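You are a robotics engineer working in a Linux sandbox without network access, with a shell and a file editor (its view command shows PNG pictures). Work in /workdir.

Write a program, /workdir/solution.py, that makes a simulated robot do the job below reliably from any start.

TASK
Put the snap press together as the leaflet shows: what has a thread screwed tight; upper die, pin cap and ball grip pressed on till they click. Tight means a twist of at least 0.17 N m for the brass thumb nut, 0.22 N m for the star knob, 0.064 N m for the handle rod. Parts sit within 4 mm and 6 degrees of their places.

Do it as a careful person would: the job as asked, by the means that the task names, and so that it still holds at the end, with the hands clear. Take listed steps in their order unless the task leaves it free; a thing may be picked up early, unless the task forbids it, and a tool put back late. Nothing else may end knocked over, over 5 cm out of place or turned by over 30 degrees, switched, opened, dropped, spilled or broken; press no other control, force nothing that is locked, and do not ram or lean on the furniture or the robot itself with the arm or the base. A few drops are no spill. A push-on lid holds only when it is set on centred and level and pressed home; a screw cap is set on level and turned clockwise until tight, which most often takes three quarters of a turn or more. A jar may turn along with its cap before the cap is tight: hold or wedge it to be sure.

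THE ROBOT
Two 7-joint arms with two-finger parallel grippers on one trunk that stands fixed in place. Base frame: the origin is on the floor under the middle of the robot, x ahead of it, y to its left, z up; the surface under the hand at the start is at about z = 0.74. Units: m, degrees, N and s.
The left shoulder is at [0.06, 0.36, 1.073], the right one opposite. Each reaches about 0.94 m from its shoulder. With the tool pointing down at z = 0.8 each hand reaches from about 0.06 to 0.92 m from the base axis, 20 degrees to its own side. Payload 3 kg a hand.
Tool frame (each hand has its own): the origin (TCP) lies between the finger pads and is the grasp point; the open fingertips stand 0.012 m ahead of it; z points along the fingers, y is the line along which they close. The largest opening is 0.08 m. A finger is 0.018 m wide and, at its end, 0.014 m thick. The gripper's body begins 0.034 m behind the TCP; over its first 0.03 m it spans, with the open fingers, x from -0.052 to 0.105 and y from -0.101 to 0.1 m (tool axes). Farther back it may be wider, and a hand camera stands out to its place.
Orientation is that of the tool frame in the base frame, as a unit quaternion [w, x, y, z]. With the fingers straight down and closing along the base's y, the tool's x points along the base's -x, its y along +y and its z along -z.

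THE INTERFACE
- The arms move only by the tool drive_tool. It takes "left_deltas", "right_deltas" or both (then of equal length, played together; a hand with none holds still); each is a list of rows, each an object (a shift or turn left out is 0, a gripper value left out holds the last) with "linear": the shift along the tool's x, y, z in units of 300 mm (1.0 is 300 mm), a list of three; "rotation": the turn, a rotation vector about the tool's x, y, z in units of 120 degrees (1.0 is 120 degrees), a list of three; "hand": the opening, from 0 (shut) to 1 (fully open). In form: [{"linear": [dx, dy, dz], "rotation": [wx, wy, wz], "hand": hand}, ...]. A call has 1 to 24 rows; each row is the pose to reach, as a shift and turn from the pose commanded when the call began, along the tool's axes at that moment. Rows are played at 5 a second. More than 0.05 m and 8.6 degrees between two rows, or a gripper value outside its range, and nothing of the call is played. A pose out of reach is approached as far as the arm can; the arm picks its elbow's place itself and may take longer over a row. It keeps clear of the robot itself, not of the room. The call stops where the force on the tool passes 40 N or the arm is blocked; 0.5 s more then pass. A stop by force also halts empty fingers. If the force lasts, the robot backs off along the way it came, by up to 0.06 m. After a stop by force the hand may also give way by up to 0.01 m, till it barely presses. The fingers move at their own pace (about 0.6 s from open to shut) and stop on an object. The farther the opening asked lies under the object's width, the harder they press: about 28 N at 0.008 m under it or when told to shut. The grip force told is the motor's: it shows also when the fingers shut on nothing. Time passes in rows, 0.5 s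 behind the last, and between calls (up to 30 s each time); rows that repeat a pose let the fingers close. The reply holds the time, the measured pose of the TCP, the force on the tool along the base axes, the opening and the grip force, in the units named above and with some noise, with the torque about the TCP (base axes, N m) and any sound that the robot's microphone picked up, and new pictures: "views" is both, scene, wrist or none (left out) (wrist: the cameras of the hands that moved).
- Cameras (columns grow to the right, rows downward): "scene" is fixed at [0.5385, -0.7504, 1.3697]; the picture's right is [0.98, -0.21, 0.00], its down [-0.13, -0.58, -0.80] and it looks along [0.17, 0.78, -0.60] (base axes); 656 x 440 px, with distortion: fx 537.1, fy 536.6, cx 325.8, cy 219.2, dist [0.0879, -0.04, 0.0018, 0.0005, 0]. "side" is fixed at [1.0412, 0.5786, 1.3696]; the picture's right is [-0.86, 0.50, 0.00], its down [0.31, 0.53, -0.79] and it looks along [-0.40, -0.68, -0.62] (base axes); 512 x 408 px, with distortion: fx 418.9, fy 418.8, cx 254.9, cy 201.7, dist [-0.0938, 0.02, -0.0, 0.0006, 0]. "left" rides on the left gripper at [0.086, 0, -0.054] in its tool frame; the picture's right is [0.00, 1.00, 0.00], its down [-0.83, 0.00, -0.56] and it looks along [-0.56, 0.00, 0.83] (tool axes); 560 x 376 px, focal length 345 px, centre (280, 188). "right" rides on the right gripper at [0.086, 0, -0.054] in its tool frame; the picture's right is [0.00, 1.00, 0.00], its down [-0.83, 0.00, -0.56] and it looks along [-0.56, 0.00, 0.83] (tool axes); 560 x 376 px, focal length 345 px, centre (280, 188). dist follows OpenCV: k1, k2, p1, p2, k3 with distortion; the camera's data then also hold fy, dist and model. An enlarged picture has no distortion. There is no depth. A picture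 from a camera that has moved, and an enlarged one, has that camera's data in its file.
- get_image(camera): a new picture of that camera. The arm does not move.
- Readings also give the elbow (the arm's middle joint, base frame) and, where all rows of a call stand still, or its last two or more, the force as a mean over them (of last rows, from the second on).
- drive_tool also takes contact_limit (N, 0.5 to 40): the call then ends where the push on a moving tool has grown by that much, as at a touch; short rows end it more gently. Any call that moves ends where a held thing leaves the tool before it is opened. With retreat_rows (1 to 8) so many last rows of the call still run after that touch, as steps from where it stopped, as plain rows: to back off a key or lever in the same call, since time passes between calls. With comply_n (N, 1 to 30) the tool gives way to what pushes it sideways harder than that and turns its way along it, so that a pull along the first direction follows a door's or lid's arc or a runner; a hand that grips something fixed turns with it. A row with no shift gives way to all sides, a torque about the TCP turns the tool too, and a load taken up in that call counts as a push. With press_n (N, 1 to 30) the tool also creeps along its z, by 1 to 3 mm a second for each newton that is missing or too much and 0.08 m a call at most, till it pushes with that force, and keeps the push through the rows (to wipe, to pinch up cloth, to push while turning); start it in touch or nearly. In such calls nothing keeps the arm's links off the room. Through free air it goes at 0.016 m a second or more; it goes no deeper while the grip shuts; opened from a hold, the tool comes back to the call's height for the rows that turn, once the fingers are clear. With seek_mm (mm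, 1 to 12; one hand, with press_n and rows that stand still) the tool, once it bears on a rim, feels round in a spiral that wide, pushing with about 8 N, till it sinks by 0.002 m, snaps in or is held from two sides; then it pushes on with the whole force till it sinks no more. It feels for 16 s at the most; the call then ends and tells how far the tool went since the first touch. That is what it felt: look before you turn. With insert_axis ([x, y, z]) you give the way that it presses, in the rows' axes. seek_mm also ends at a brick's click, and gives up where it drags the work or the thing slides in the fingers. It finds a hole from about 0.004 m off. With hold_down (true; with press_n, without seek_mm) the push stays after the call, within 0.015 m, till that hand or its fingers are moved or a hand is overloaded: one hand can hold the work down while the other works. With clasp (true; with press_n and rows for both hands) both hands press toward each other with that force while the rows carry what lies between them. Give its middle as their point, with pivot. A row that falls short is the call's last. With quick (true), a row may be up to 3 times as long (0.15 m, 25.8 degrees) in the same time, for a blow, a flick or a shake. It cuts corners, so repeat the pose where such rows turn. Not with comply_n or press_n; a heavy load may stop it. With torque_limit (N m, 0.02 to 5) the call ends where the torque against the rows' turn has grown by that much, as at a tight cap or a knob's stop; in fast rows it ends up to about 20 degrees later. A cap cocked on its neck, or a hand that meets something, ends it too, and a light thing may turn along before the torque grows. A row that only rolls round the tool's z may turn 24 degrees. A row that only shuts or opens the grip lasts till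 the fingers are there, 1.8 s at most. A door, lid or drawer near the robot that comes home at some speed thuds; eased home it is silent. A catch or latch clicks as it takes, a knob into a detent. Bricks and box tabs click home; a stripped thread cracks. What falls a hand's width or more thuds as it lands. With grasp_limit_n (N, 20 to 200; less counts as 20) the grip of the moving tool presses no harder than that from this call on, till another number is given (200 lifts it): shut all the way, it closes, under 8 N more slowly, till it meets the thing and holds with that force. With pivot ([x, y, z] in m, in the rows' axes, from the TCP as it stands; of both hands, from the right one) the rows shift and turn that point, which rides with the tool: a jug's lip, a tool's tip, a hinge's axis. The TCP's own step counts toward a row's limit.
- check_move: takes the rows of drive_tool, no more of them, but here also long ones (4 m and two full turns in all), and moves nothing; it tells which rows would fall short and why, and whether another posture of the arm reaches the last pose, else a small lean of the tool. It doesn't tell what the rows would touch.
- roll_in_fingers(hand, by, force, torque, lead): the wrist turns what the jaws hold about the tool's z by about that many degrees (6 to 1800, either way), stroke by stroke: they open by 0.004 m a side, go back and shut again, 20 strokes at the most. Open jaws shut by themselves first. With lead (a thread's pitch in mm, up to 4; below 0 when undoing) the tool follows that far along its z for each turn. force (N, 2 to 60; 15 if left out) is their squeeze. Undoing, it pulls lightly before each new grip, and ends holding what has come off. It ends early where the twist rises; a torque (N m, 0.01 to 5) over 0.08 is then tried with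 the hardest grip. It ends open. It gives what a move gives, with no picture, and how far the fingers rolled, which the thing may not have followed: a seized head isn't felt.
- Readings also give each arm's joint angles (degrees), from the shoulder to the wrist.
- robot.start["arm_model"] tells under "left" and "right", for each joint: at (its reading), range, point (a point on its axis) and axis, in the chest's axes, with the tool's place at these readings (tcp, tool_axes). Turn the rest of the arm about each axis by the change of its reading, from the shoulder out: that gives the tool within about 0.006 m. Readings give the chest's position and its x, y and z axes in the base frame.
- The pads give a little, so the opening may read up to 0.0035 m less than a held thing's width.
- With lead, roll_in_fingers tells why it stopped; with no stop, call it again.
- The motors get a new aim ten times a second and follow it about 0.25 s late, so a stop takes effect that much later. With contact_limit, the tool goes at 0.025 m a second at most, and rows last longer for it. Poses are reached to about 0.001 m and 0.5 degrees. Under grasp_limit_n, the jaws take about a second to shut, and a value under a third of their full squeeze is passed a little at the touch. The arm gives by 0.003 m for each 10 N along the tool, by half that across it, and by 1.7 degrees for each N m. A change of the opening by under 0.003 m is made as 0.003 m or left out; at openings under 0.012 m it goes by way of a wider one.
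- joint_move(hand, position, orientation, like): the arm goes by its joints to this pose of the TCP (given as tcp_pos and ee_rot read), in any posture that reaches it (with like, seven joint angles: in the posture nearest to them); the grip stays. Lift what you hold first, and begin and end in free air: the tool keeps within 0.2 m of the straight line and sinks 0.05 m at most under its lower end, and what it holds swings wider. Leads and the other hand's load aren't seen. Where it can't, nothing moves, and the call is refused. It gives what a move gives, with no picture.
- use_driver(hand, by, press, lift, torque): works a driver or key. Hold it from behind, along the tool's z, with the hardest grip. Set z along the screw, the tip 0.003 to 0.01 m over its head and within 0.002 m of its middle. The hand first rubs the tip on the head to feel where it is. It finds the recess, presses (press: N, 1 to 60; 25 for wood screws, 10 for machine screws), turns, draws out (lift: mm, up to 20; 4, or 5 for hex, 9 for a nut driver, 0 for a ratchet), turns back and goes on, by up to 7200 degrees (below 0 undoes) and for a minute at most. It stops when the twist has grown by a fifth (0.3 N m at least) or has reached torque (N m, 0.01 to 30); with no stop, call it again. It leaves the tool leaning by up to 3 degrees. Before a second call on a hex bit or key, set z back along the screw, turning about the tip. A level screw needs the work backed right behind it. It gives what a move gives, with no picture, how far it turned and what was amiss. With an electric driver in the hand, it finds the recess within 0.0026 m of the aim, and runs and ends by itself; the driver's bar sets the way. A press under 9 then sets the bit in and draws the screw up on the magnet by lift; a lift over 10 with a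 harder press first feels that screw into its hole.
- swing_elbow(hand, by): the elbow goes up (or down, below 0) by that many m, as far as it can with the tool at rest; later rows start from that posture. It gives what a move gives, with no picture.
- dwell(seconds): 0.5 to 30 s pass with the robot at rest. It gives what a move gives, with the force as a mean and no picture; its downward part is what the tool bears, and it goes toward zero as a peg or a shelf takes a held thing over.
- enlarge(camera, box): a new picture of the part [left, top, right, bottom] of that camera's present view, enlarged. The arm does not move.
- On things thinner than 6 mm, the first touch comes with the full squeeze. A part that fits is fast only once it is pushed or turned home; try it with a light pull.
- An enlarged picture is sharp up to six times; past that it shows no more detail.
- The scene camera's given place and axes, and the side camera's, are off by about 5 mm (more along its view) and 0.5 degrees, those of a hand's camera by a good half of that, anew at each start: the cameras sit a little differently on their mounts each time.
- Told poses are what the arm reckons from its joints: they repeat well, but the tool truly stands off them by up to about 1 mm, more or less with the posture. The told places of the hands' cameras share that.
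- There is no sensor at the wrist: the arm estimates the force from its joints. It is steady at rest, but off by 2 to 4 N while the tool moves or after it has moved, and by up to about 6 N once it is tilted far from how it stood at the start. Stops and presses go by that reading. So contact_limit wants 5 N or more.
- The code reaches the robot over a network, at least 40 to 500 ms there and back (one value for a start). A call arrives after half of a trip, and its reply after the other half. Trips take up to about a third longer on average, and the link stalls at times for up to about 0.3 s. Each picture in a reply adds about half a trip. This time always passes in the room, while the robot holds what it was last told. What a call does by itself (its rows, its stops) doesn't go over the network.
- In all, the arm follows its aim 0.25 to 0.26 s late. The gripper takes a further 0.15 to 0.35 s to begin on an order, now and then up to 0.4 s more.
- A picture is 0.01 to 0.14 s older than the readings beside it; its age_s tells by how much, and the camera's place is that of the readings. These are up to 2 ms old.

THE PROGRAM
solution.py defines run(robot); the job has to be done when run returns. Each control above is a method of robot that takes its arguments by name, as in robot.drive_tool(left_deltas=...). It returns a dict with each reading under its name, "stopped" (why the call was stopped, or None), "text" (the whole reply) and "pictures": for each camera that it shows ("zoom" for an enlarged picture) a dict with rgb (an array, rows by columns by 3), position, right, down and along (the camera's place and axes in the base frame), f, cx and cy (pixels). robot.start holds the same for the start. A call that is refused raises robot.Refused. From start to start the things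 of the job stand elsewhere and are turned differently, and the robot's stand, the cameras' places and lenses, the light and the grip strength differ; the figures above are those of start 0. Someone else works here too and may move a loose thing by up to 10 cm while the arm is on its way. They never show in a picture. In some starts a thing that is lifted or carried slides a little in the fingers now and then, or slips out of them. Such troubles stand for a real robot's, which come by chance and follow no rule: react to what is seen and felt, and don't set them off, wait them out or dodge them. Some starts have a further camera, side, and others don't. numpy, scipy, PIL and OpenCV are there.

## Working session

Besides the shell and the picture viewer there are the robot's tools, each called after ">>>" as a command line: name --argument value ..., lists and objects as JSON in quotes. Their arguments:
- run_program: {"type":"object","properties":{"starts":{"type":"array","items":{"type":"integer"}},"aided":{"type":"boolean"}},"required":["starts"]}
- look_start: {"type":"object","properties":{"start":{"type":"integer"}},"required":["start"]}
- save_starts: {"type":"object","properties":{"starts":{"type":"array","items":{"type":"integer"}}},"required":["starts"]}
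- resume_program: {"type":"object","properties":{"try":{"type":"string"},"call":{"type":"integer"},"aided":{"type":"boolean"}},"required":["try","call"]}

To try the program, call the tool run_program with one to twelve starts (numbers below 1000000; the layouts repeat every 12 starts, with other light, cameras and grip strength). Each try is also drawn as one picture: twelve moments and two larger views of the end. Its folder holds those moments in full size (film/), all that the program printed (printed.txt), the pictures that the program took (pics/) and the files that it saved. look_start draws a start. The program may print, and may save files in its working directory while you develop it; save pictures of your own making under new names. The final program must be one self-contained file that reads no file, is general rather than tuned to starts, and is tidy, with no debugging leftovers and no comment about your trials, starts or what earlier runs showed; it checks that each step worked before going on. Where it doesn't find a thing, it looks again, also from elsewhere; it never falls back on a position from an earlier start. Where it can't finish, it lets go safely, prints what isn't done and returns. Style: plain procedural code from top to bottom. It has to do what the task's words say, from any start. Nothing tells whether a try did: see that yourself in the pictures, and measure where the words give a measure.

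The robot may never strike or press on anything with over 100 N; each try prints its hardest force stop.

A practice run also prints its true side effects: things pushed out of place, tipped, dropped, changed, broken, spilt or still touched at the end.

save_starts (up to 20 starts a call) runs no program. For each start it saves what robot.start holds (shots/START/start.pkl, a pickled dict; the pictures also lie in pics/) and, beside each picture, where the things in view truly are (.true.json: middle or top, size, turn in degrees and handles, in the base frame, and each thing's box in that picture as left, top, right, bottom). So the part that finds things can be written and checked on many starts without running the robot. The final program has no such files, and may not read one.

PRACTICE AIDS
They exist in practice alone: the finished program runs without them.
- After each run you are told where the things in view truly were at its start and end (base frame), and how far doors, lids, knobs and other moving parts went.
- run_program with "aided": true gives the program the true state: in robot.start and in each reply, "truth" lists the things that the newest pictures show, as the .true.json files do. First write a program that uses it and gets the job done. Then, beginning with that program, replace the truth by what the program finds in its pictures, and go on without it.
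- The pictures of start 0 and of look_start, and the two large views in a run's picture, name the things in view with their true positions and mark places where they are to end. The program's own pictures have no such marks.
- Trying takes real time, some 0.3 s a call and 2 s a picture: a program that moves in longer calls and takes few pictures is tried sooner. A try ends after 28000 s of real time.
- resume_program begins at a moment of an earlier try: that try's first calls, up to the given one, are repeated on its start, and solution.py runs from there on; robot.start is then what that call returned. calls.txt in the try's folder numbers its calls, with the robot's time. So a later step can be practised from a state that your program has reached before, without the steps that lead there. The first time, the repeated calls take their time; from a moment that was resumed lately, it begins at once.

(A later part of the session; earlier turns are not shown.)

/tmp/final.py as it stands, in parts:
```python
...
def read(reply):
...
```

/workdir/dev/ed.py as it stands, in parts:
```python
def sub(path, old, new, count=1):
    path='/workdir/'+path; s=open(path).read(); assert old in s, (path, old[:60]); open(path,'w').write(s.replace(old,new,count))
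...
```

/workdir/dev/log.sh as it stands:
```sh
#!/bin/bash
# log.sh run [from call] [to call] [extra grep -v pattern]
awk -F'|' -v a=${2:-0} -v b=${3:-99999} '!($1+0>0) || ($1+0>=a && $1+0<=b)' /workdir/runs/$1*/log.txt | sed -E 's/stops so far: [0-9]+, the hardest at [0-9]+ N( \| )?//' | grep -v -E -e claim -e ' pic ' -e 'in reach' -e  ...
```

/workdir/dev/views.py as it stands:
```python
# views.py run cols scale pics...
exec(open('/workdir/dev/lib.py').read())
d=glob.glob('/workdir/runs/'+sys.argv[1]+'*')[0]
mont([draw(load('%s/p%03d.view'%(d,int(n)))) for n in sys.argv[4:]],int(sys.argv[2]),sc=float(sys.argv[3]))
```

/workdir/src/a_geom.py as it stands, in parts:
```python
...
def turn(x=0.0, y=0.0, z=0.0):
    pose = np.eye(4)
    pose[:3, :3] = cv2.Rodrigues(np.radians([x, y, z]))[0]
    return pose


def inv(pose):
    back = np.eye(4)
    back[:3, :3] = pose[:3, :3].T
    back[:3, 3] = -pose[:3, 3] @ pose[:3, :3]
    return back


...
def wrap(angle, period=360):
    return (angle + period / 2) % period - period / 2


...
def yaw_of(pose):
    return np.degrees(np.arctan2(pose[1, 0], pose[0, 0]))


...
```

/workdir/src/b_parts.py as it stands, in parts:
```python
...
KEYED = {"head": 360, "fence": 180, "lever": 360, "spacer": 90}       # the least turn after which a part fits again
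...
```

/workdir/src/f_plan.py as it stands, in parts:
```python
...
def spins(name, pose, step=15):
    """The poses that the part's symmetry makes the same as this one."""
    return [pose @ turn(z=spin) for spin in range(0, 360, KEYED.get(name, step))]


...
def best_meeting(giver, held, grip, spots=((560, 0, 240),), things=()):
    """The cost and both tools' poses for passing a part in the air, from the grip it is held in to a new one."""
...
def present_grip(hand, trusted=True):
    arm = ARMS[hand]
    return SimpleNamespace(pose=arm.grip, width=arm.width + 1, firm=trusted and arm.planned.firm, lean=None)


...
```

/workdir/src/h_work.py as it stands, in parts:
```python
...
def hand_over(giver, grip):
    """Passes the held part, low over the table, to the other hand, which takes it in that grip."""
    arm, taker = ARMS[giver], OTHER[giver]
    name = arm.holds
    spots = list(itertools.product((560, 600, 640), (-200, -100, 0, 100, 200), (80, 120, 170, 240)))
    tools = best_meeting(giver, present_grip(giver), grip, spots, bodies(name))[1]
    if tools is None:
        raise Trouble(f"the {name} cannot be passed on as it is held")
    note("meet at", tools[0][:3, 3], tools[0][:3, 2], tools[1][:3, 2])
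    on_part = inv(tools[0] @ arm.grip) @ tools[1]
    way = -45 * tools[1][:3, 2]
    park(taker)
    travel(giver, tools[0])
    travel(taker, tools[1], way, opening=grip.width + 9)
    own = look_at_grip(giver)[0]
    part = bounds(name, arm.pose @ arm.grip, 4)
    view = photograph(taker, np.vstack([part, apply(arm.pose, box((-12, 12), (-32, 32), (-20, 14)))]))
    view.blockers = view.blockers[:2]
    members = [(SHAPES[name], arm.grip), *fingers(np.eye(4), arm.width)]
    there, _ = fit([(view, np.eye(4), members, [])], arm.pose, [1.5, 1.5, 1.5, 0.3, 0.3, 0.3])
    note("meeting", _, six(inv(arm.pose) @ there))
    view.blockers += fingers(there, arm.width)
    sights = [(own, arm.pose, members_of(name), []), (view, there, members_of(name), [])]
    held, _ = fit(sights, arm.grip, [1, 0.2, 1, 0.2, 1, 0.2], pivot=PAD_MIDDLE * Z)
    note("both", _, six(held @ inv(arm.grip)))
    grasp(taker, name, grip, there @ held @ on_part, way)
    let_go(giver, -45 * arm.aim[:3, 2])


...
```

View /workdir/runs/043_start11/film.png

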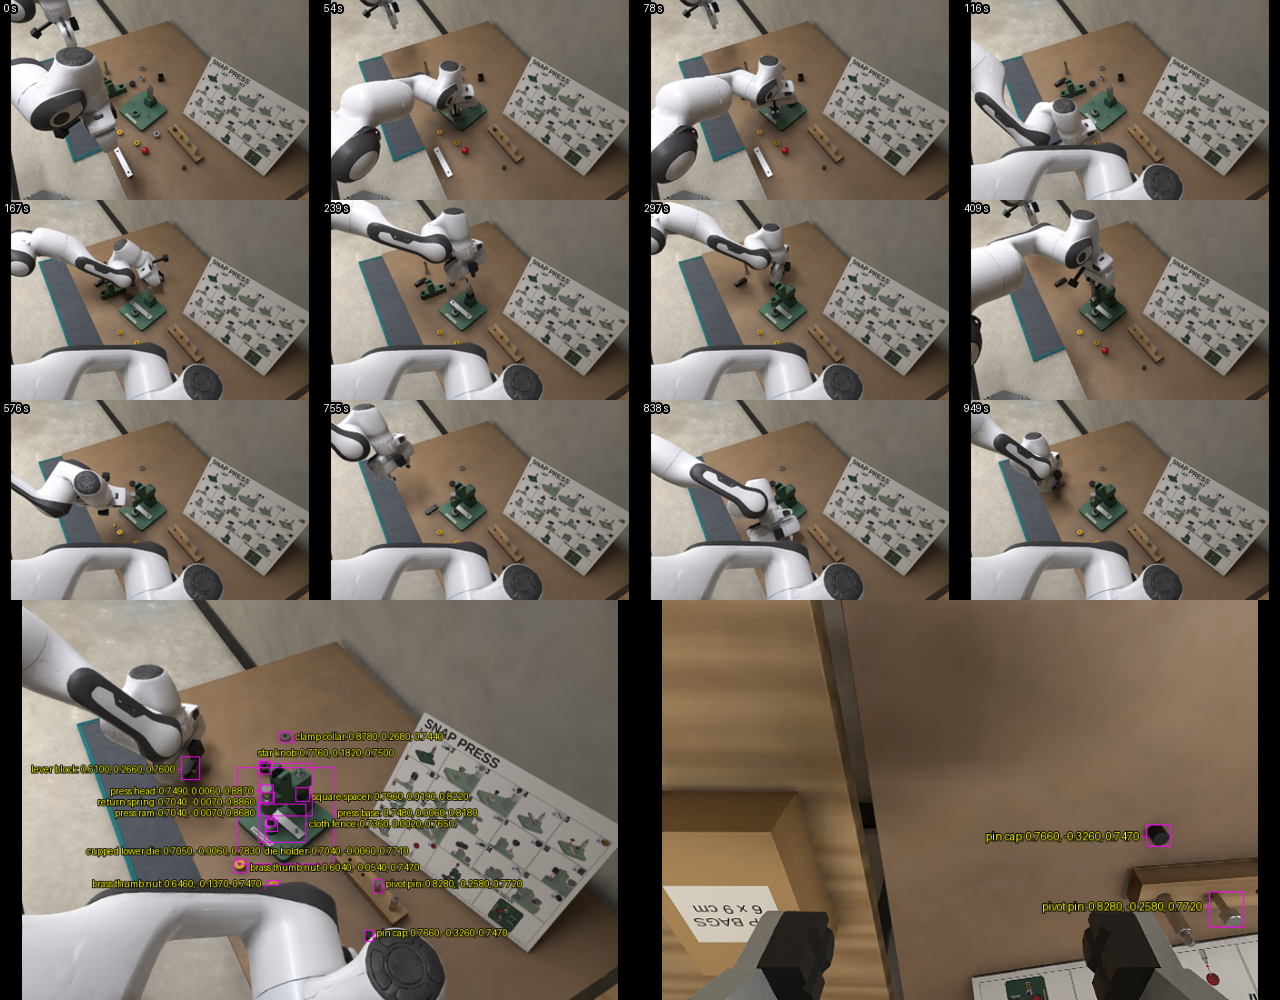

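```bash
cd /workdir && dev/log.sh 043_start9 402 616 | grep -v close_in | cut -c1-200 | head -70; python3 dev/views.py 043_start11 2 1.0 70 71
```

```text
404|581 TROUBLE-INJECT lever [718.86 147.53 926.87] 14 19
405|583   > drive_tool {} heard: thud
406|584 TROUBLE the lever slipped out of the fingers 
425|610 examine lever ((0.83 438 [-0.19  0.98  0.  ]) (0.83 437 [-0.19  0.98  0.  ])) [642.66 127.69 748.04]
425|610 tone lever 1.97
425|610 PLAN lever 197.75 ([642.66 127.69] (right 7 67.80 False) (left -14 16 True))
433|627 take lever 0.84 [ 643.81  128.01  747.5    11.62 -121.54 -121.54] [ 1.14  0.32 -0.45 -0.27 -0.15 -0.15]
437|632 gripped 66.90 67.80 [ 1.1 -0.4  0.4]
438|634 meet at [640.   0. 820.] [ 0.13  0.75 -0.65] [ 0.13 -0.75 -0.65]
459|657 grip 0.83 [-0.48 -0.31  0.32 -0.18 -0.3   0.17]
460|657 meeting 0.52 [-0.02  1.18 -2.03  0.47  0.21  0.08]
460|657 both 0.76 [-0.13 -0.05  0.12 -0.1   0.11 -0.09]
464|662 gripped 6.10 16 [ 9.2 12.5  4.7]
464|662 TROUBLE the grip on the lever failed 
467|667 PLAN lever 156.05 ((right None 67.90 False) (left -14 16 True))
467|667 meet at [ 640. -100.  820.] [-0.21  0.75 -0.63] [-0.21 -0.75 -0.63]
470|671 travel again [-0.57 -1.12 -1.21]
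487|692 grip 0.33 [ 1.18 -0.3   0.84  0.27  5.63 -0.14]
488|692 meeting 0.52 [ 0.4   1.54 -1.61  0.46  0.31 -0.05]
488|692 both 0.74 [ 0.01 -0.13  0.   -0.16  0.01 -0.27]
492|698 gripped 7.00 16 [16.1 12.6 -1.4]
492|698 TROUBLE the grip on the lever failed 
495|702 PLAN lever 148.65 ((right None 67.90 False) (left 0 16 True))
495|702 meet at [ 640. -100.  820.] [ 0.16  0.72 -0.67] [ 0.16 -0.72 -0.67]
516|729 grip 0.33 [-0.36  0.12 -1.69 -0.02  0.56 -0.05]
517|729 meeting 0.50 [ 0.28  0.86 -2.    0.41  0.06 -0.3 ]
517|729 both 0.77 [-0.18 -0.14  0.17 -0.25  0.06 -0.28]
521|735 gripped 6.70 16 [15.3 11.7 -3.3]
521|735 TROUBLE the grip on the lever failed 
524|740 PLAN lever 150.35 ((right None 67.60 False) (left 0 16 True))
524|740 meet at [640.   0. 820.] [ 0.22  0.81 -0.55] [ 0.22 -0.81 -0.55]
527|744 travel again [-0.25 -0.87 -0.24]
546|764 grip 0.43 [ 0.48 -0.05  2.23 -0.72 -6.13  0.64]
547|764 meeting 0.44 [ 0.59  1.08 -1.88  0.07  0.24 -0.11]
547|764 both 0.31 [-0.87  0.    0.45 -0.11  1.41  0.1 ]
551|770 gripped 0.00 16 [ 1.3  4.7 -2.5]
551|770 TROUBLE the grip on the lever failed 
554|774 PLAN lever 140.47 ((right None 67.60 False) (left 0 16 True))
554|774 meet at [640.   0. 820.] [ 0.05  0.82 -0.57] [ 0.05 -0.82 -0.57]
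572|793 grip 0.72 [-0.06  0.01  0.07 -0.2  -0.67  0.11]
573|793 meeting 0.33 [ 1.22  0.05 -2.74 -0.08 -0.91 -0.43]
573|793 both 0.40 [ 0.03  0.04  0.    0.03 -0.25  0.03]
577|799 gripped 0.00 16 [ 1.   4.7 -3.6]
577|799 TROUBLE the grip on the lever failed 
580|803 PLAN lever 140.42 ((right None 67.60 False) (left 0 16 True))
580|803 meet at [640.   0. 820.] [-0.24  0.82 -0.52] [-0.24 -0.82 -0.52]
596|822 grip 0.74 [-0.54  0.04 -0.13 -0.08  1.12 -0.01]
597|822 meeting 0.33 [ 0.28  1.68 -1.37  0.1   0.76  0.55]
597|822 both 0.40 [-0.13  0.02  0.04 -0.07  0.41 -0.05]
601|828 gripped 0.00 16 [ 1.1  3.7 -2.1]
601|828 TROUBLE the grip on the lever failed 
604|833 PLAN lever 140.50 ((right None 67.60 False) (left 0 16 True))
604|833 meet at [640.   0. 820.] [ 0.32  0.82 -0.47] [ 0.32 -0.82 -0.47]
611|843   > drive_tool {} stopped in row 11 (right hand): the held thing left the tool
611|843 TROUBLE the lever slipped out of the fingers 
613|845 TROUBLE the right hand has no clear way 
615|847 TROUBLE-GAVEUP lever
615|847 STATE gaveup_lever
```

View /workdir/pics/m1.png

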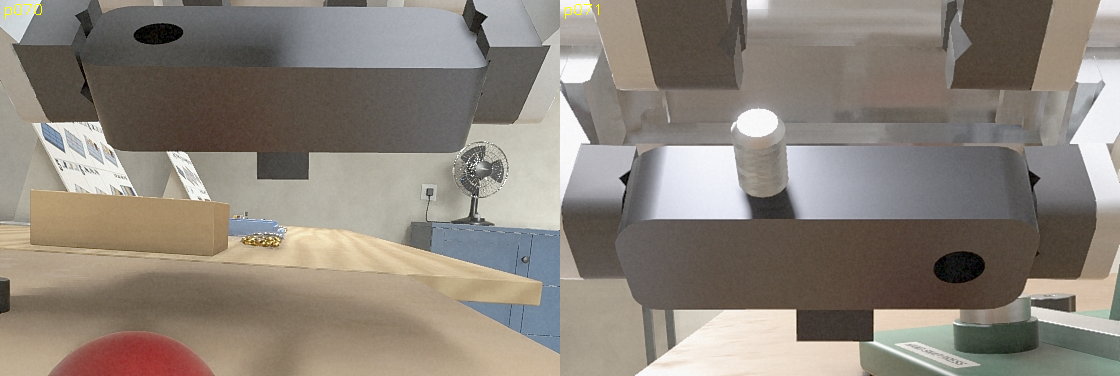

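```bash
cd /workdir && sed -n 231,545p src/f_plan.py
```

```text
# ---------------------------------------------------------------- planning grips

# Where each part goes: what carries it, its pose on that, and how far it goes in.
SEATS = {
    "holder": ("base", shift(RAM_X, 0, 20.5), 10.3),
    "lower die": ("holder", shift(z=12.6), 9),
    "fence": ("base", shift(STUD_X, 0, 19.8), 21.8),
    "first nut": ("base", shift(STUD_X, STUD_Y, 29.7), 11.9),
    "second nut": ("base", shift(STUD_X, -STUD_Y, 29.7), 11.9),
    "spacer": ("base", shift(COLUMN_X, 0, 64.8), 91),
    "head": ("base", shift(HEAD_X, 0, 99.8), 56),
    "collar": ("base", shift(COLUMN_X, 0, 134.8), 21),
    "knob": ("base", shift(COLUMN_X, 0, 142.7), 13),
    "spring": ("head", shift(RAM_X - HEAD_X, 0, 34.8), 4),
    "ram": ("head", shift(RAM_X - HEAD_X, 0, -10.8), 70),
    "upper die": ("ram", shift(z=10) @ turn(y=180), 10),
    "lever": ("head", shift(PIVOT_X - LEVER_HOLE_X, 0, PIVOT_Z - 12), 24.5),
    "pin": ("head", shift(PIVOT_X, -28, PIVOT_Z) @ turn(x=-90), 46),
    "cap": ("pin", shift(z=9) @ turn(y=180), 9),
    "rod": ("lever", shift(LEVER_STUD_X, 0, 24.9), 11.5),
    "ball": ("rod", shift(z=64.4), 12.4),
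}
THREADS = {"first nut": (6.0, 0.17), "second nut": (6.0, 0.17), "knob": (6.0, 0.22), "rod": (7.0, 0.064)}  # turns, N m
SNAPS, STEADIED, DIES = ("upper die", "cap", "ball"), ("upper die", "cap"), ("upper die", "lower die")
RAM_LIFT = 5.0
PROUD = {"first nut": 6, "second nut": 6, "knob": 6, "rod": 7.6, "spacer": 27}     # short of the seat when first let go


def from_sides(offset, z, width):
    return [((offset, 0, z), width, 0, 90), ((-offset, 0, z), width, 0, -90)]


# Where each part may be gripped: the middle of the pads in the part's frame, the width there, the part's turn
# under a hand that closes along its y, and where the hand comes from (0 is the part's top, 180 its foot).
HOLDS = {
    "holder": [((0, 0, 22.7), 30, 0, 0)],
    "lower die": [((0, 0, 20.2), 17, 0, 0), *from_sides(2.3, 21, 17)],
    "fence": [((0, y, 10.7), 21.8, 90, 0) for y in (-34, 34)],
    "first nut": [((0, 0, 12.7), 24.7, 0, 0)],
    "second nut": [((0, 0, 12.7), 24.7, 0, 0)],
    "spacer": [((0, 0, 35), 28, 0, 0)],
    "head": [((-6, 0, 80), 35.9, yaw, 0) for yaw in (0, 180)],
    "collar": [((0, 0, 10.5), 33, 0, 0)],
    "knob": [((0, 0, 21.5), 32.5, 0, 0)],
    "spring": [((0, 0, 22), 22.8, 0, 0)],
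    "ram": [((0, 0, 79.5), 25, 0, 0)],
    "upper die": [((-3, 0, 21), 13, 0, -90)],
    "lever": [((-8, 0, 15), 16, yaw, 0) for yaw in (0, 180)],
    "pin": [((0, 0, 56.5), 16, 0, 0), *from_sides(2.3, 56, 16)],
    "cap": [((0, 0, 13.5), 16, 0, 0), *from_sides(2.5, 12, 16)],
    "rod": [((0, 0, 55), 14, 0, 0)],
    "ball": [((0, 0, 13.3), 32, 0, 0)],
}
# These only serve to bring a part nearer or to turn it over.
LOOSE_HOLDS = {
    "holder": [((0, 0, 0.5), 19, 0, 180), *from_sides(1, 12, 30)],
    "lower die": [((0, 0, -1.2), 8, 0, 180), *from_sides(3, -1.2, 8)],
    "fence": [((0, y, 10.7), 21.8, 90, 0) for y in (-55, 0, 55)],
    "first nut": [((0, 0, 3), 24.7, 0, 180), *from_sides(2, 6, 24.7)],
    "second nut": [((0, 0, 3), 24.7, 0, 180), *from_sides(2, 6, 24.7)],
    "spacer": [((0, 0, 33), 39.6 * np.cos(np.radians(yaw - 45)), yaw, 0) for yaw in range(10, 90, 10)]
    + from_sides(0, 10, 28) + from_sides(0, 26, 28),
    "head": [((-7.5, 0, 60), 30.7, yaw, side) for yaw in (90, -90) for side in (0, 90, -90)],
    "collar": [((0, 0, -2.6), 33, 0, 180), *from_sides(0, 4, 33)],
    "knob": [((0, 0, -1), 18, 0, 180), *from_sides(0, 11, 32.5)],
    "spring": [((0, 0, 2), 22.8, 0, 180), *from_sides(1, 6, 22.8), *from_sides(1, 18, 22.8)],
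    "ram": [((0, 0, 24), 16, 0, 180), *from_sides(1, 35, 16)],
    "upper die": [((0, 0, 21.5), 13, 0, 0), ((0, 0, -0.7), 7, 0, 180), *from_sides(3.8, 19, 13)],
    "lever": [((0, 0, 15), 67.8, yaw, 0) for yaw in (90, -90)]
    + [((0, 2.5 * y, 12), 67.8, yaw, yaw * y) for yaw in (90, -90) for y in (1, -1)],
    "pin": [((0, 0, 20), 8, 0, 180), *from_sides(4, 28, 8), *from_sides(0, 33, 8), *from_sides(5.2, 9, 8)],
    "cap": [((0, 0, -4.7), 16, 0, 180)],
    "rod": [hold for z in (28, 10, 55) for hold in from_sides(2.7, z, 14)],
    "ball": [((0, 0, 13.3), 32, 0, side) for side in (90, -90, 180)],
}
LEANS = (0, 7, -7, 14, -14, 21, -21, 30, -30, 40, -40, 50, -50, 58)


def spins(name, pose, step=15):
    """The poses that the part's symmetry makes the same as this one."""
    return [pose @ turn(z=spin) for spin in range(0, 360, KEYED.get(name, step))]


@functools.cache
def grips_on(name):
    """Every grip on a part: its cost, the part's pose in the tool, the spot and width held, and if it is firm."""
    grips = []
    for hold, lean, short in itertools.product(HOLDS[name] + LOOSE_HOLDS.get(name, []), LEANS, (0, 5)):
        spot, width, yaw, side = hold
        corner = 4.7 * (np.cos(np.radians(lean)) + abs(np.sin(np.radians(lean))) - 1) * (name != "ball")
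        pads = shift(short * np.sign(lean), 0, corner) @ turn(y=lean) @ DOWN
        pose = shift(z=PAD_MIDDLE) @ inv(shift(*spot) @ turn(z=yaw) @ turn(y=side) @ pads)
        firm = hold in HOLDS[name] and not short and lean <= 30
        useful = not short or lean >= 30 and not side
        if useful and gap(hand_at(np.eye(4), width + 8), [(SHAPES[name], pose)], 1) >= 1:
            grips.append(SimpleNamespace(cost=0.8 * abs(lean) + 15 * (not firm), pose=pose, spot=spot, width=width,
                                         firm=firm, lean=lean))
    return grips


def seat_of(name, proud=True):
    """Where the part is first let go, or else where it ends, and the way from there out to where it hovers."""
    carrier, local, depth = SEATS[name]
    short = PROUD.get(name, 0) * proud
    seat = POSES[carrier] @ local @ shift(z=short)
    return seat, seat[:3, 2] * (depth - short + (1 if name == "upper die" else 7))


def way_up(tool):
    """The steepest way on which open fingers come off a loose part."""
    return 48 * unit(Z - tool[:3, 1] * tool[2, 1])


def best_pose(hand, name, grip, pose, way=None, step=15, avoid=()):
    """The cost and the best pose of a tool that has this grip on the part at that pose and leaves that way."""
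    others, shape = bodies(name) + list(avoid), SHAPES[name]
    marks = apply(pose, shape.middle + np.outer((-0.3, 0, 0.45), (0, 0, shape.high[2] - shape.low[2])))

    def out(tool):
        return way_up(tool) if way is None else way

    def extra_cost(tool):
        cost = crowding(hand, tool, out(tool), grip.width + (9 if way is None else 5), others)
        eye = apply(tool, CAMERA[:3, 3]) + out(tool)
        return cost if cost == np.inf else cost + 8 * hidden(marks, eye, others).sum()

    tools = [spun @ inv(grip.pose) for spun in spins(name, pose, step)]
    return cheapest([(strain(hand, tool, shift(*out(tool)) @ tool), tool) for tool in tools], extra_cost)


def best_stroke(hand, name, grip):
    """The cost, the tool's first pose and the length of the best clockwise stroke that screws the part on."""
    seat, way = seat_of(name, proud=False)
    others = bodies(name)
    tools = [seat @ turn(z=-spin) @ inv(grip.pose) for spin in range(0, 360, 10)]
    costs = np.array([strain(hand, tool, shift(*way) @ tool) for tool in tools])
    costs += [cost < np.inf and crowding(hand, tool, way / 3, grip.width + 8, others)
              for cost, tool in zip(costs, tools)]
    cost, first, stroke = min((np.roll(costs, -first)[:stroke // 10 + 1].max() + 3000 / stroke, first, stroke)
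                              for first in range(36) for stroke in range(30, 221, 10))
    return cost, shift(*(unit(way) * PROUD[name])) @ tools[first], stroke


def best_hold(hand, name):
    """The grip, the tool's pose and the way out for holding a part that sits in the press by its head."""
    pose, way = POSES[name], 35 * POSES[name][:3, 2]

    def best_tool(grip):
        if name not in THREADS:
            return best_pose(hand, name, grip, pose, way)
        cost, tool, _ = best_stroke(hand, name, grip)
        return cost, shift(*(pose - seat_of(name)[0])[:3, 3]) @ tool

    _, grip = cheapest([(grip.cost, grip) for grip in grips_on(name) if grip.firm], lambda grip: best_tool(grip)[0])
    return grip, grip and best_tool(grip)[1], way


def helpers(name):
    """For each hand that can fit the part, the bodies of the other hand where that has to steady what takes it."""
    if name not in STEADIED:
        return {hand: [] for hand in HANDS}
    holds = {hand: best_hold(OTHER[hand], SEATS[name][0]) for hand in HANDS}
    return {hand: hand_at(tool, grip.width + 9) for hand, (grip, tool, _) in holds.items() if grip}


def best_seating(hand, name, grip, helper, step=15):
    if hand not in helper:
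        return np.inf, None
    if name in THREADS:
        return best_stroke(hand, name, grip)[:2]
    return best_pose(hand, name, grip, *seat_of(name), step, helper[hand])


def best_meeting(giver, held, grip, spots=((560, 0, 240),), things=()):
    """The cost and both tools' poses for passing a part in the air, from the grip it is held in to a new one."""
    taker, options = OTHER[giver], []
    for spin in range(0, 360, 90):
        relative = held.pose @ turn(z=spin + wrap(yaw_of(inv(held.pose) @ turn(z=90)), 90)) @ inv(grip.pose)
        gaps = (gap(hand_at(np.eye(4), held.width + a), hand_at(relative, grip.width + b), 1)
                for a, b in ((6, 0), (0, 9), (0, 0)))
        if relative[2, 2] < 0.4 and all(between > 0.6 for between in gaps):
            across = swing(unit(relative[:3, 2] - Z), SIDE[giver] * Y)
            for (x, y, height), pitch in itertools.product(spots, range(0, 360, 15)):
                tool = shift(x, y, JOB.table + height) @ turn(y=pitch) @ across
                if tool[2, 2] < 0.2:
                    cost = strain(giver, tool) + strain(taker, tool @ relative) + 10 * tool[2, 2] + 10
                    options.append((cost + (height - 240 + 560 - x) / 2 + abs(y) / 12, (tool, tool @ relative)))

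    def extra_cost(tools):
        hands = hand_at(tools[0], held.width), hand_at(tools[1], grip.width)
        if room(hands[0] + hands[1], things, 15) < 15:
            return np.inf
        return (crowding(giver, tools[0], -45 * tools[0][:3, 2], held.width + 6, [*things, *hands[1]])
                + crowding(taker, tools[1], -45 * tools[1][:3, 2], grip.width + 9, [*things, *hands[0]]))

    return cheapest(options, extra_cost)


def free_spots(name, away_from=()):
    """Poses on bare table: some near the part that one arm reaches with ease, and some that both arms reach."""
    grid = np.mgrid[570:860:20, -440:441:20, JOB.table:JOB.table + 1].reshape(3, -1).T
    space = np.min([depth_outside(shape, apply(inv(pose), grid + 6 * Z)) for shape, pose in bodies(name)], axis=0)
    space = np.min([space - norm(SHAPES[name].high[:2])] + [norm(grid[:, :2] - spot) - 180 for spot in away_from], 0)
    nearer, farther = np.sort([norm(grid[:, :2] - arm.shoulder[:2]) for arm in ARMS.values()], axis=0)
    cost = np.where(space < 25, np.inf, norm(grid - POSES[name][:3, 3]) + 8 * np.maximum(0, 80 - space))
    spots = []
    for span in nearer, farther, nearer, farther:
        spots.append(shift(*grid[(cost + 5 * np.maximum(0, span - 740)).argmin()]))
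        cost[norm(grid - spots[-1][:3, 3]) < 90] += 1000
    return spots


def present_grip(hand, trusted=True):
    arm = ARMS[hand]
    return SimpleNamespace(pose=arm.grip, width=arm.width + 1, firm=trusted and arm.planned.firm, lean=None)


def plan_carry(name, regrip=False, away_from=()):
    """The cheapest chain of stages that takes a part to its seat, or else away from the given spots.

    A stage is (hand, grip) or (None, pose on the table). Gives None if there is no such chain.
    """
    holding = [(hand, present_grip(hand, not regrip)) for hand in HANDS if ARMS[hand].holds == name]
    held, helper = list(itertools.product(HANDS, grips_on(name))), away_from or helpers(name)
    stands = [] if name in RACKED else [LAID_OUT[name]]
    stops = [(None, spot @ turn(z=yaw) @ stand) for spot in free_spots(name, away_from) for stand in stands
             for yaw in range(0, KEYED.get(name, 1), 15)]

    def link_cost(stage, following):
        if following is None:
            return 0 if away_from else best_seating(stage[0], name, stage[1], helper)[0]
        if stage[0] and following[0]:
            return best_meeting(*stage, following[1])[0]
        (hand, grip), (_, pose) = (stage, following) if stage[0] else (following, stage)
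        return best_pose(hand, name, grip, pose)[0]

    order, done = itertools.count(), set()
    queue = [(0.0, next(order), holding or [(None, POSES[name])], True)]
    while queue:
        cost, _, chain, priced = heapq.heappop(queue)
        if id(chain[-1]) in done or cost == np.inf:
            continue
        if not priced:      # links take long to price, so that waits until they come up
            heapq.heappush(queue, (cost + link_cost(*chain[-2:]), next(order), chain, True))
        elif chain[-1] is None:
            note("PLAN", name, cost, [(s[0], s[1].lean, s[1].width, s[1].firm) if s[0] else s[1][:2, 3] for s in chain[:-1]])
            return chain[1:-1]
        else:
            done.add(id(chain[-1]))
            hand, grip = chain[-1]
            links = [(stage[1].cost + 130 * bool(hand), stage) for stage in held if stage[0] != hand]
            if hand:
                links += [(40 + k / len(stops), stop) for k, stop in enumerate(stops)]
            if (not hand and len(chain) > 1) if away_from else (hand and grip.firm):
                links.append((0, None))
            for extra, stage in links:
                heapq.heappush(queue, (cost + extra, next(order), chain + [stage], False))
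    return None


def plan_pull():
    """The hand, its pose with shut fingers behind a thumb nut, and the pull that draws the press nearer."""
    base, options = POSES["base"], []
    for hand, heading, lean in itertools.product(HANDS, (0, 15, 30), (0, 7, 14, 21, 28)):
        way = turn(z=-SIDE[hand] * heading)
        behind = placed(way, apply(base, (STUD_X, SIDE[hand] * STUD_Y, 37))) @ shift(x=24.5 + lean / 7)
        tool = behind @ turn(y=-lean) @ DOWN @ shift(z=-PAD_MIDDLE)
        askew = abs(yaw_of(base) + 7 * SIDE[hand])      # the pull also turns the press
        options.append((strain(hand, tool, shift(z=35) @ tool) + 3 * askew, (hand, tool, -26 * way[:3, 0])))

    def extra_cost(option):
        hand, tool, pull = option
        return crowding(hand, tool, 35 * Z, 1, bodies()) + crowding(hand, tool, pull, 1, bodies(*FITTED))

    _, choice = cheapest(options, extra_cost)
    if choice is None:
        raise Trouble("the press cannot be drawn nearer")
    return choice


def plan_drag(name):
    """The hand, its pose with one open fingertip on the part, and the pull that takes it to where it can be gripped."""
    shape, pose, others = SHAPES[name], POSES[name], bodies(name)
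    middle = apply(pose, shape.middle)
    options = []
    for hand, lean, yaw, side in itertools.product(HANDS, range(-30, 51, 5), range(0, 360, 5), (-44.7, 44.7)):
        rim = 0.6 * shape.high[1] * unit((ARMS[hand].shoulder - middle) * (1, 1, 0)) * (abs(pose[2, 2]) > 0.9)
        tool = turn(z=yaw) @ turn(y=lean) @ DOWN
        tips = apply(tool, PAD + side * Y)
        tip = tips[tips[:, 2] < tips[:, 2].min() + 0.2].mean(0)
        tool = placed(tool, middle + rim + (middle[2] - lowest(shape, pose)) * Z - tip)
        options.append((strain(hand, tool, shift(z=30) @ tool), (hand, tool)))
    _, choice = cheapest(options, lambda option: crowding(*option, 30 * Z, 80, others))
    if choice is None or name in JOB.in_rack:
        raise Trouble(f"the {name} is out of reach")
    hand, tool = choice

    def cost_after(pull):
        for share in 0.25, 0.5, 0.75, 1:
            moved = shift(*(pull * share))
            if (strain(hand, moved @ tool) + crowding(hand, moved @ tool, 30 * Z, 80, others) == np.inf
                    or gap([(shape, shift(z=2) @ moved @ pose)], others, 1) < 1):
                return np.inf
        grips = [(grip.cost, (taker, name, grip)) for taker in HANDS for grip in grips_on(name)]
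        far = max(0, norm((middle + pull - ARMS[hand].shoulder)[:2]) - 780)
        return min(cheapest(grips, lambda option: best_pose(*option, moved @ pose)[0])[0],
                   500 + far - gap([(shape, moved @ pose)], others, 80))

    pulls = np.vstack([circle(length, 0, 24) for length in (25, 50)])
    sideways = (unit(pulls) @ tool[:3, 1]) ** 2     # that way the fingertip slips off
    _, pull = cheapest(zip(300 * sideways, pulls), cost_after)
    if pull is None:
        raise Trouble(f"the {name} cannot be drawn clear")
    note("DRAG", hand, tool[:3, 3], tool[:3, 2], pull, cost_after(pull))
    return hand, tool, pull
```

```bash
cd /workdir && cat > /tmp/e1.py <<'EOF'
exec(open('dev/ed.py').read())
sub(F,'''def best_meeting(giver, held, grip, spots=((560, 0, 240),), things=()):''','''def best_meeting(name, giver, held, grip, spots=((560, 0, 240),), things=()):''')
sub(F,'''    for spin in range(0, 360, 90):
        relative = held.pose @ turn(z=spin + wrap(yaw_of(inv(held.pose) @ turn(z=90)), 90)) @ inv(grip.pose)
''','''    square = wrap(yaw_of(inv(held.pose) @ turn(z=90)), 90) * (name not in KEYED)
    for pose in spins(name, held.pose @ turn(z=square), 90):
        relative = pose @ inv(grip.pose)
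''')
sub(F,'return best_meeting(*stage, following[1])[0]','return best_meeting(name, *stage, following[1])[0]')
sub(H,'tools = best_meeting(giver, present_grip(giver)','tools = best_meeting(name, giver, present_grip(giver)')
EOF
python3 /tmp/e1.py; cat dev/ed.py; grep -n "KEYED =" src/*.py; cat dev/tipsum.py dev/cover.sh; sed -n 1,60p dev/cover.py; dev/log.sh 043_start7 980 1280 | grep -v "close_in\|stroke" | cut -c1-200 | head -90
```

```text
def sub(path, old, new, count=1):
    path='/workdir/'+path; s=open(path).read(); assert old in s, (path, old[:60]); open(path,'w').write(s.replace(old,new,count))
def between(path, a, b, new):
    path='/workdir/'+path; s=open(path).read(); i=s.index(a); j=s.index(b,i) if b else len(s); open(path,'w').write(s[:i]+new+s[j:])
A,B,C,D,E,F,G,H=['src/%s.py'%n for n in 'a_geom b_parts c_fit d_arm e_find f_plan g_look h_work'.split()]
src/b_parts.py:88:KEYED = {"head": 360, "fence": 180, "lever": 360, "spacer": 90}       # the least turn after which a part fits again
import collections
d=collections.defaultdict(list); T=collections.defaultdict(list)
for l in open('/tmp/tip.txt'):
    p=[x.strip() for x in l.split('|')]
    if len(p)==4: k=(p[0].split(' ',1)[1],p[1]); d[k].append(p[2]=='NONE' and p[3].split('gap')[1].split()[0]); T[k].append(int(p[3].split('t')[-1]))
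    else: print(l)
for k,v in d.items():
    if any(v) or max(T[k])>30: print(*k,len(v),'fail gaps',*[x for x in v if x],'t',max(T[k]),end=' | ')
export OMP_NUM_THREADS=1; cd /workdir; python3 dev/cover.py 0 6 > /tmp/c1.txt & python3 dev/cover.py 6 12 > /tmp/c2.txt; wait; cat /tmp/c1.txt /tmp/c2.txt > /tmp/c.txt; awk '{print $3,$NF}' /tmp/c.txt | sort | uniq -c; grep HARD /tmp/c.txt | sort -k4,5 | sed 's/ HARD//; s/  */ /g; s/ early / e /; s/ late / L /; s/tilt /t/; s/near //; s/reach /r/' | paste - - 
# cover.py from to : can the dropped parts be gripped at all?
import sys; A3=sys.argv[1:]; M3=__name__=='__main__'; __name__='w'
exec(open('/workdir/dev/phys.py').read())
world(0)
def cases(s): return pickle.load(open('/workdir/dev/drops_%d.pkl'%s,'rb'))
def case(c):
    s,n,late,poses,fitted,rack=c; POSES.clear(); POSES.update(poses); FITTED[:]=fitted; JOB.in_rack[:]=rack; POSES[n]=levelled(n,POSES[n]); return n
def pickable(n): return any(best_pose(h,n,g,POSES[n])[0]<np.inf for g in grips_on(n) for h in HANDS)
def describe(n):
    P=POSES[n]; near=sorted((round(gap([(SHAPES[n],P)],[(SHAPES[o],POSES[o])],99)),o) for o in POSES if o!=n)[0]; m=apply(P,SHAPES[n].middle)
    return '%s %s tilt %.0f near %s%d reach %.0f'%(n,m.round().astype(int),angle_between(P[:3,2],Z),near[1],near[0],min(norm((m-a.shoulder)[:2]) for a in ARMS.values()))
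OLD={tuple(map(int,l.split()[:2])) for l in open("/workdir/dev/hard.txt")}
if M3:
  for s in range(int(A3[0]),int(A3[1])):
    for i,c in enumerate(cases(s)):
        if (s,i) not in OLD: continue
        n=case(c)
        if not pickable(n):
            d=describe(n)
            for o in loose_parts():
                if o!=n: POSES.pop(o)
            print(s,i,'late' if c[2] else 'early',d,'LOOSE' if pickable(n) else 'HARD',flush=True)
989|1531 hole 0.51 0 [0. 0. 0.]
992|1534 hole 0.47 0 [0. 0. 0.]
992|1534 PLAN ball 8.22 ([570.78 180.22] (right 0 32 True))
1002|1550 take ball 0.81 [570.65 180.42 741.5    0.     0.     0.  ] [-0.13  0.2   1.5   0.    0.    0.  ]
1006|1555 gripped 30.70 32 [ 0.2 -0.7  0.6]
1007|1556 seating ball [-0.  0. -1.] [-0.31 -0.95  0.  ]
1013|1571 press base 0.44 [ 1.29  1.44 -1.85] [ 0.15 -0.21  0.07]
1013|1571 press head 0.41 [-2.82  0.36  0.01] [-0.   -0.   -0.22]
1013|1571 press lever 0.47 [-0.02 -0.02 -0.03] [-0.   -0.    1.14]
1013|1571 press rod 0.46 [ 0.04  0.14 -0.09] [-0.   -0.   -0.03]
1013|1571 grip 0.79 [ 0.07 -0.09 -0.01  0.    0.    0.  ]
1016|1576   > drive_tool {'contact_limit': 7} stopped in row 5 (right hand): touch
1016|1576 slide [ 0.08 -0.03 15.39] [-0.7 -0.3  0.8]
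1018|1579   > drive_tool {'contact_limit': 7} stopped in row 5 (right hand): touch
1018|1579 slide [-0.32 -0.73 15.29] [ 0.1 -0.1 -1. ]
1020|1582   > drive_tool {'contact_limit': 7} stopped in row 5 (right hand): touch
1020|1582 slide [-0.12  0.87 15.49] [-1.1 -1.8 -0.4]
1022|1585   > drive_tool {'contact_limit': 7} stopped in row 5 (right hand): touch
1022|1585 slide [-0.62 -0.03 15.49] [ 1.2 -0.8 -0.1]
1024|1588   > drive_tool {'contact_limit': 7} stopped in row 5 (right hand): touch
1024|1588 slide [ 0.98  0.07 15.39] [-0.4  0.  -1.9]
1024|1588 TROUBLE the ball does not go in 
1027|1590 PLAN ball 8.91 ((right None 31.70 True))
1027|1590 seating ball [-0.  0. -1.] [ 0.22 -0.97 -0.  ]
1031|1593 press base 0.50 [-0.7  -0.62  0.77] [ 0.27 -0.4  -0.25]
1031|1593 press head 0.41 [ 0.11  0.37 -0.19] [ 0.   -0.    0.18]
1031|1593 press lever 0.47 [-0.05 -0.03 -0.07] [ 0.   -0.   -0.08]
1031|1593 press rod 0.43 [-0.   -0.11  0.07] [ 0.   -0.   -0.04]
1031|1593 grip 0.80 [ 0.08  0.24 -0.   -0.   -0.17  0.  ]
1034|1598   > drive_tool {'contact_limit': 7} stopped in row 5 (right hand): touch
1034|1598 slide [-0.42 -0.05 14.82] [-0.7 -1.  -1. ]
1036|1600 slide [-0.32 -0.85 14.92] [-1.5  0.   6.1]
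1037|1602   > drive_tool {'contact_limit': 7} stopped in row 3 (right hand): touch
1037|1602 slide [-0.52 -1.55 13.92] [-0.3  0.2 -0.4]
1039|1604 slide [-0.32  1.25 13.72] [-1.9 -2.4  3.7]
1040|1605   > drive_tool {'contact_limit': 7} stopped in row 3 (right hand): touch
1040|1605 slide [-0.42  1.55 13.82] [-0.1 -1.5 -1.7]
1042|1608 slide [-1.22 -0.65 14.02] [-1.7 -0.9  4.1]
1043|1609   > drive_tool {'contact_limit': 7} stopped in row 3 (right hand): touch
1043|1609 slide [-1.12 -0.15 13.82] [-0.2 -0.8 -1.2]
1045|1612   > drive_tool {'contact_limit': 7} stopped in row 5 (right hand): touch
1045|1612 slide [ 0.88 -0.25 14.02] [-0.9 -0.7 -0.9]
1045|1612 TROUBLE the ball does not go in 
1048|1615 PLAN ball 48.30 ((right None 31.10 False) [570. 180.] (left 0 32 True))
1052|1626   > drive_tool {'contact_limit': 6} stopped in row 13 (right hand): touch
1071|1650 examine ball ((0.89 214 [-0.58 -0.82 -0.  ]) (0.87 201 [-0.82 -0.57  0.02])) [577.43 190.   754.98]
1071|1650 tone ball 1.88
1075|1657 hole 0.76 0 [0. 0. 0.]
1081|1665 hole 0.87 0 [0. 0. 0.]
1090|1674 hole 0.91 0 [0. 0. 0.]
1106|1691 hole 0.53 3 [ 0.07  0.84 -0.54]
1109|1694 hole 0.47 0 [0. 0. 0.]
1114|1700 take ball 0.53 [570.34 178.99 740.95   0.     0.     0.  ] [ 0.4  -0.39  0.95  0.    0.    0.  ]
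1118|1705 gripped 30.10 32 [ 0.2 -1.5  0.4]
1119|1707 seating ball [-0.  0. -1.] [-0.3   0.95  0.  ]
1125|1720 press base 0.43 [-0.77  0.04  0.83] [ 0.1  -0.65  1.18]
1125|1720 press head 0.39 [-0.09  0.2  -0.2 ] [ 0.   -0.   -1.92]
1125|1720 press lever 0.50 [-0.03 -0.06 -0.09] [ 0.   -0.   -0.68]
1125|1720 press rod 0.45 [ 0.03 -0.06 -0.06] [ 0.   -0.    0.01]
1125|1720 grip 0.37 [-0.15 -0.55 -0.34  0.   -0.24 -0.  ]
1128|1724   > drive_tool {'contact_limit': 7} stopped in row 5 (left hand): touch
1128|1724 slide [-0.23 -0.05 15.44] [ 2.1 -0.7  2. ]
1130|1728   > drive_tool {'contact_limit': 7} stopped in row 5 (left hand): touch
1130|1728 slide [-0.73  0.95 15.34] [-0.8 -0.7  1.4]
1132|1730   > drive_tool {'contact_limit': 7} stopped in row 5 (left hand): touch
1132|1730 slide [-0.73 -0.65 15.24] [-1.   0.7  0.9]
1134|1733 slide [ 0.47  0.55 15.04] [-2.7 -2.1  9.8]
1135|1734   > drive_tool {'contact_limit': 7} stopped in row 3 (left hand): touch
1135|1734 slide [ 0.37  0.45 15.14] [-0.1 -1.7  1.2]
1137|1737   > drive_tool {'contact_limit': 7} stopped in row 5 (left hand): touch
1137|1737 slide [-1.53 -0.45 15.34] [-0.8 -1.8  0.4]
1137|1737 TROUBLE the ball does not go in 
1140|1740 PLAN ball 8.86 ((left None 31.10 True))
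1140|1740 seating ball [ 0.02 -0.02 -1.  ] [-0.72  0.69 -0.03]
1144|1742 press base 0.52 [ 0.37 -0.32 -0.26] [ 0.4  -0.54 -0.12]
1144|1742 press head 0.44 [0.06 0.29 0.15] [ 0.   -0.    0.13]
1144|1742 press lever 0.52 [-0.13  0.06  0.09] [ 0.   -0.   -0.42]
1144|1742 press rod 0.51 [ 0.03 -0.06 -0.08] [ 0.   -0.    0.02]
1144|1742 grip 0.54 [-0.17  0.45 -0.28  0.01  0.    0.01]
1147|1747   > drive_tool {'contact_limit': 7} stopped in row 5 (left hand): touch
1147|1747 slide [-0.22 -0.33 15.62] [-1.1 -0.7  2. ]
1149|1750   > drive_tool {'contact_limit': 7} stopped in row 5 (left hand): touch
1149|1750 slide [-0.72  0.27 15.52] [1.1 0.1 0.9]
1151|1753   > drive_tool {'contact_limit': 7} stopped in row 5 (left hand): touch
1151|1753 slide [ 0.88 -1.63 15.92] [-0.9  0.6  0.5]
1153|1756   > drive_tool {'contact_limit': 7} stopped in row 5 (left hand): touch
1153|1756 slide [ 1.98 -0.23 15.82] [-0.6 -0.6  2.7]
1155|1759   > drive_tool {'contact_limit': 7} stopped in row 5 (left hand): touch
1155|1759 slide [ 0.28 -2.13 15.72] [-0.3  0.3  1.3]
1155|1759 TROUBLE the ball does not go in 
```

```bash
cd /workdir && dev/log.sh 043_start7 446 1290 | grep "hole\|examine ball\|PLAN ball\|TROUBLE the ball" | cut -c1-160; grep -n "PIC\|p[0-9][0-9][0-9]" runs/043_start7/log.txt | awk -F'[:|]' '$2>=1060 && $2<=1112' | head -20; sed -n 1,60p dev/hooks.py | cut -c1-200
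```

```text
446|680 TROUBLE the ball slipped out of the fingers 
462|702 examine ball ((0.87 193 [ 0. -0.  1.]) (0.87 197 [ 0.03 -0.01  1.  ])) [ 722.9  -277.48  739.45]
465|707 hole 0.88 0 [0. 0. 0.]
472|713 hole 0.82 0 [0. 0. 0.]
485|727 hole 0.85 75 [-0.71  0.2  -0.67]
485|727 PLAN ball 58.51 ([ 713.62 -274.87] (right -21 32 True) [570. 180.])
956|1491 examine ball ((0.89 213 [-0.52 -0.86  0.  ]) (0.89 215 [-0.69 -0.72  0.  ])) [577.5  191.34 755.24]
959|1498 hole 0.78 0 [0. 0. 0.]
964|1505 hole 0.85 0 [0. 0. 0.]
973|1514 hole 0.91 0 [0. 0. 0.]
989|1531 hole 0.51 0 [0. 0. 0.]
992|1534 hole 0.47 0 [0. 0. 0.]
992|1534 PLAN ball 8.22 ([570.78 180.22] (right 0 32 True))
1024|1588 TROUBLE the ball does not go in 
1027|1590 PLAN ball 8.91 ((right None 31.70 True))
1045|1612 TROUBLE the ball does not go in 
1048|1615 PLAN ball 48.30 ((right None 31.10 False) [570. 180.] (left 0 32 True))
1071|1650 examine ball ((0.89 214 [-0.58 -0.82 -0.  ]) (0.87 201 [-0.82 -0.57  0.02])) [577.43 190.   754.98]
1075|1657 hole 0.76 0 [0. 0. 0.]
1081|1665 hole 0.87 0 [0. 0. 0.]
1090|1674 hole 0.91 0 [0. 0. 0.]
1106|1691 hole 0.53 3 [ 0.07  0.84 -0.54]
1109|1694 hole 0.47 0 [0. 0. 0.]
1137|1737 TROUBLE the ball does not go in 
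1140|1740 PLAN ball 8.86 ((left None 31.10 True))
1155|1759 TROUBLE the ball does not go in 
1158|1761 PLAN ball 9.03 ((left None 31.10 True))
1175|1783 TROUBLE the ball does not go in 
1178|1786 PLAN ball 49.09 ((left None 31.10 False) [570. 180.] (right 0 32 True))
1200|1820 examine ball ((0.77 211 [ 0.87 -0.49 -0.  ]) (0.92 208 [ 0.03 -0.02  1.  ])) [557.78 186.4  755.66]
1205|1829 hole 0.99 0 [0. 0. 0.]
1215|1837 hole 0.80 2 [ 0.11  0.77 -0.63]
1220|1841 hole 0.86 105 [ 0.18  0.76 -0.63]
1306:1061|1636 pic p145 right
1311:1066|1644 pic p146 right
1315:1071|1650 pic p147 right
1321:1075|1657 pic p148 right
1326:1081|1665 pic p149 right
1335:1090|1674 pic p150 right
1349:1106|1691 pic p151 left
1354:1109|1694 pic p152 left


# ---- development hooks
import pickle, time, traceback, os
np.set_printoptions(precision=2, suppress=True, linewidth=200)
_N = SimpleNamespace(pic=0, call=0, t=0.0)
def six(T): return np.r_[T[:3, 3], rotvec(T)]
def _f(a):
    if isinstance(a, (float, np.floating)): return '%.2f' % a
    if isinstance(a, (tuple, list)): return '(' + ' '.join(map(_f, a)) + ')'
    return str(a)
def note(*a):
    open('log.txt', 'a').write('%d|%.0f ' % (_N.call, _N.t) + ' '.join(map(_f, a)) + '\n')
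_view_of = view_of
def view_of(hand, picture):
    v = _view_of(hand, picture)
    _N.pic += 1
    o = ARMS[OTHER[hand]]
    v.name = 'p%03d' % _N.pic
    pickle.dump(dict(hand=hand, told=v.told, f=v.f, centre=v.centre, width=v.width, other=(o.pose, o.width), mount=dict(MOUNT),
                     png=cv2.imencode('.png', v.image.astype(np.uint8)[:, :, ::-1])[1]), open(v.name + '.view', 'wb'))
    note('pic', v.name, hand)
    return v
_fit = fit
_FITS = []
def _key(shape): return next((n for n, s in {**SHAPES, 'FINGER': FINGER, 'HAND': HAND}.items() if s is shape), None)
def fit(sights, pose, spread, *a, **k):
    r = _fit(sights, pose, spread, *a, **k)
    who = traceback.extract_stack()[-2].name
    if who not in ('candidates', 'calibrate', 'level_camera'):
        _FITS.append(dict(who=who, call=_N.call, sights=[(v.name, fr, [(_key(s), p) for s, p in m], [(_key(s), p) for s, p in o]) for v, fr, m, o in sights],
                          pose=pose, spread=spread, a=a, k=k, result=r))
    return r
def extra(r):
    return ' | '.join(l for l in r['text'].split('\n') if l and not l.startswith(('left_', 'right_', 'chest', 'time_s')) and 'joints allow' not in l)
class Spy:
    def __init__(s, robot): s.r = robot; s.start = robot.start; s.Refused = robot.Refused
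    def __getattr__(s, n):
        def call(**k):
            _N.call += 1
            r = getattr(s.r, n)(**k)
            _N.t = r.get('time_s', _N.t); _N.last = r
            if n not in ('get_image', 'enlarge', 'check_move') and extra(r): note('  >', n, {a: b for a, b in k.items() if 'deltas' not in a and 'axis' not in a}, extra(r)[:400])
            return r
        return call
def save(tag):
    pickle.dump(_FITS, open('fits.pkl', 'wb'))
    st = dict(FAST=FAST, LOST=LOST, POSES=POSES, FITTED=FITTED, MOUNT=MOUNT, ARMS=ARMS, JOB={k: v for k, v in vars(JOB).items() if k != 'robot'}, call=_N.call, pic=_N.pic)
    pickle.dump(st, open('state_%s.pkl' % tag.replace(' ', '_'), 'wb')); note('STATE', tag)
def restore(robot, st):
    JOB.robot = robot; FAST.update(st['FAST']); LOST.update(st['LOST']); POSES.update(st['POSES']); FITTED[:] = st['FITTED']; MOUNT.update(st['MOUNT']); ARMS.update(st['ARMS'])
    vars(JOB).update(st['JOB']); _N.call = st['call']; _N.pic = st['pic']; read(robot.start)
STATE = None
real_run = run
_install = install
def install(name, regrip):
    _install(name, regrip); save(name)
_print = print
def print(*a):
    note('PRINT', *a)
```

```bash
cd /workdir && grep " pic " runs/043_start7/log.txt | awk -F'|' '$1>=957 && $1<=993' | tr '\n' ' '; grep " pic " runs/043_start7/log.txt | awk -F'|' '$1>=1201 && $1<=1221' | tr '\n' ' '; python3 dev/views.py 043_start7 4 0.55 130 131 132 133 134 148 149 150 151 152
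```

```text
959|1498 pic p134 right 964|1505 pic p135 right 973|1514 pic p136 right 989|1531 pic p137 left 992|1534 pic p138 left 1205|1829 pic p164 left 1215|1837 pic p165 left 1220|1841 pic p166 left 
```

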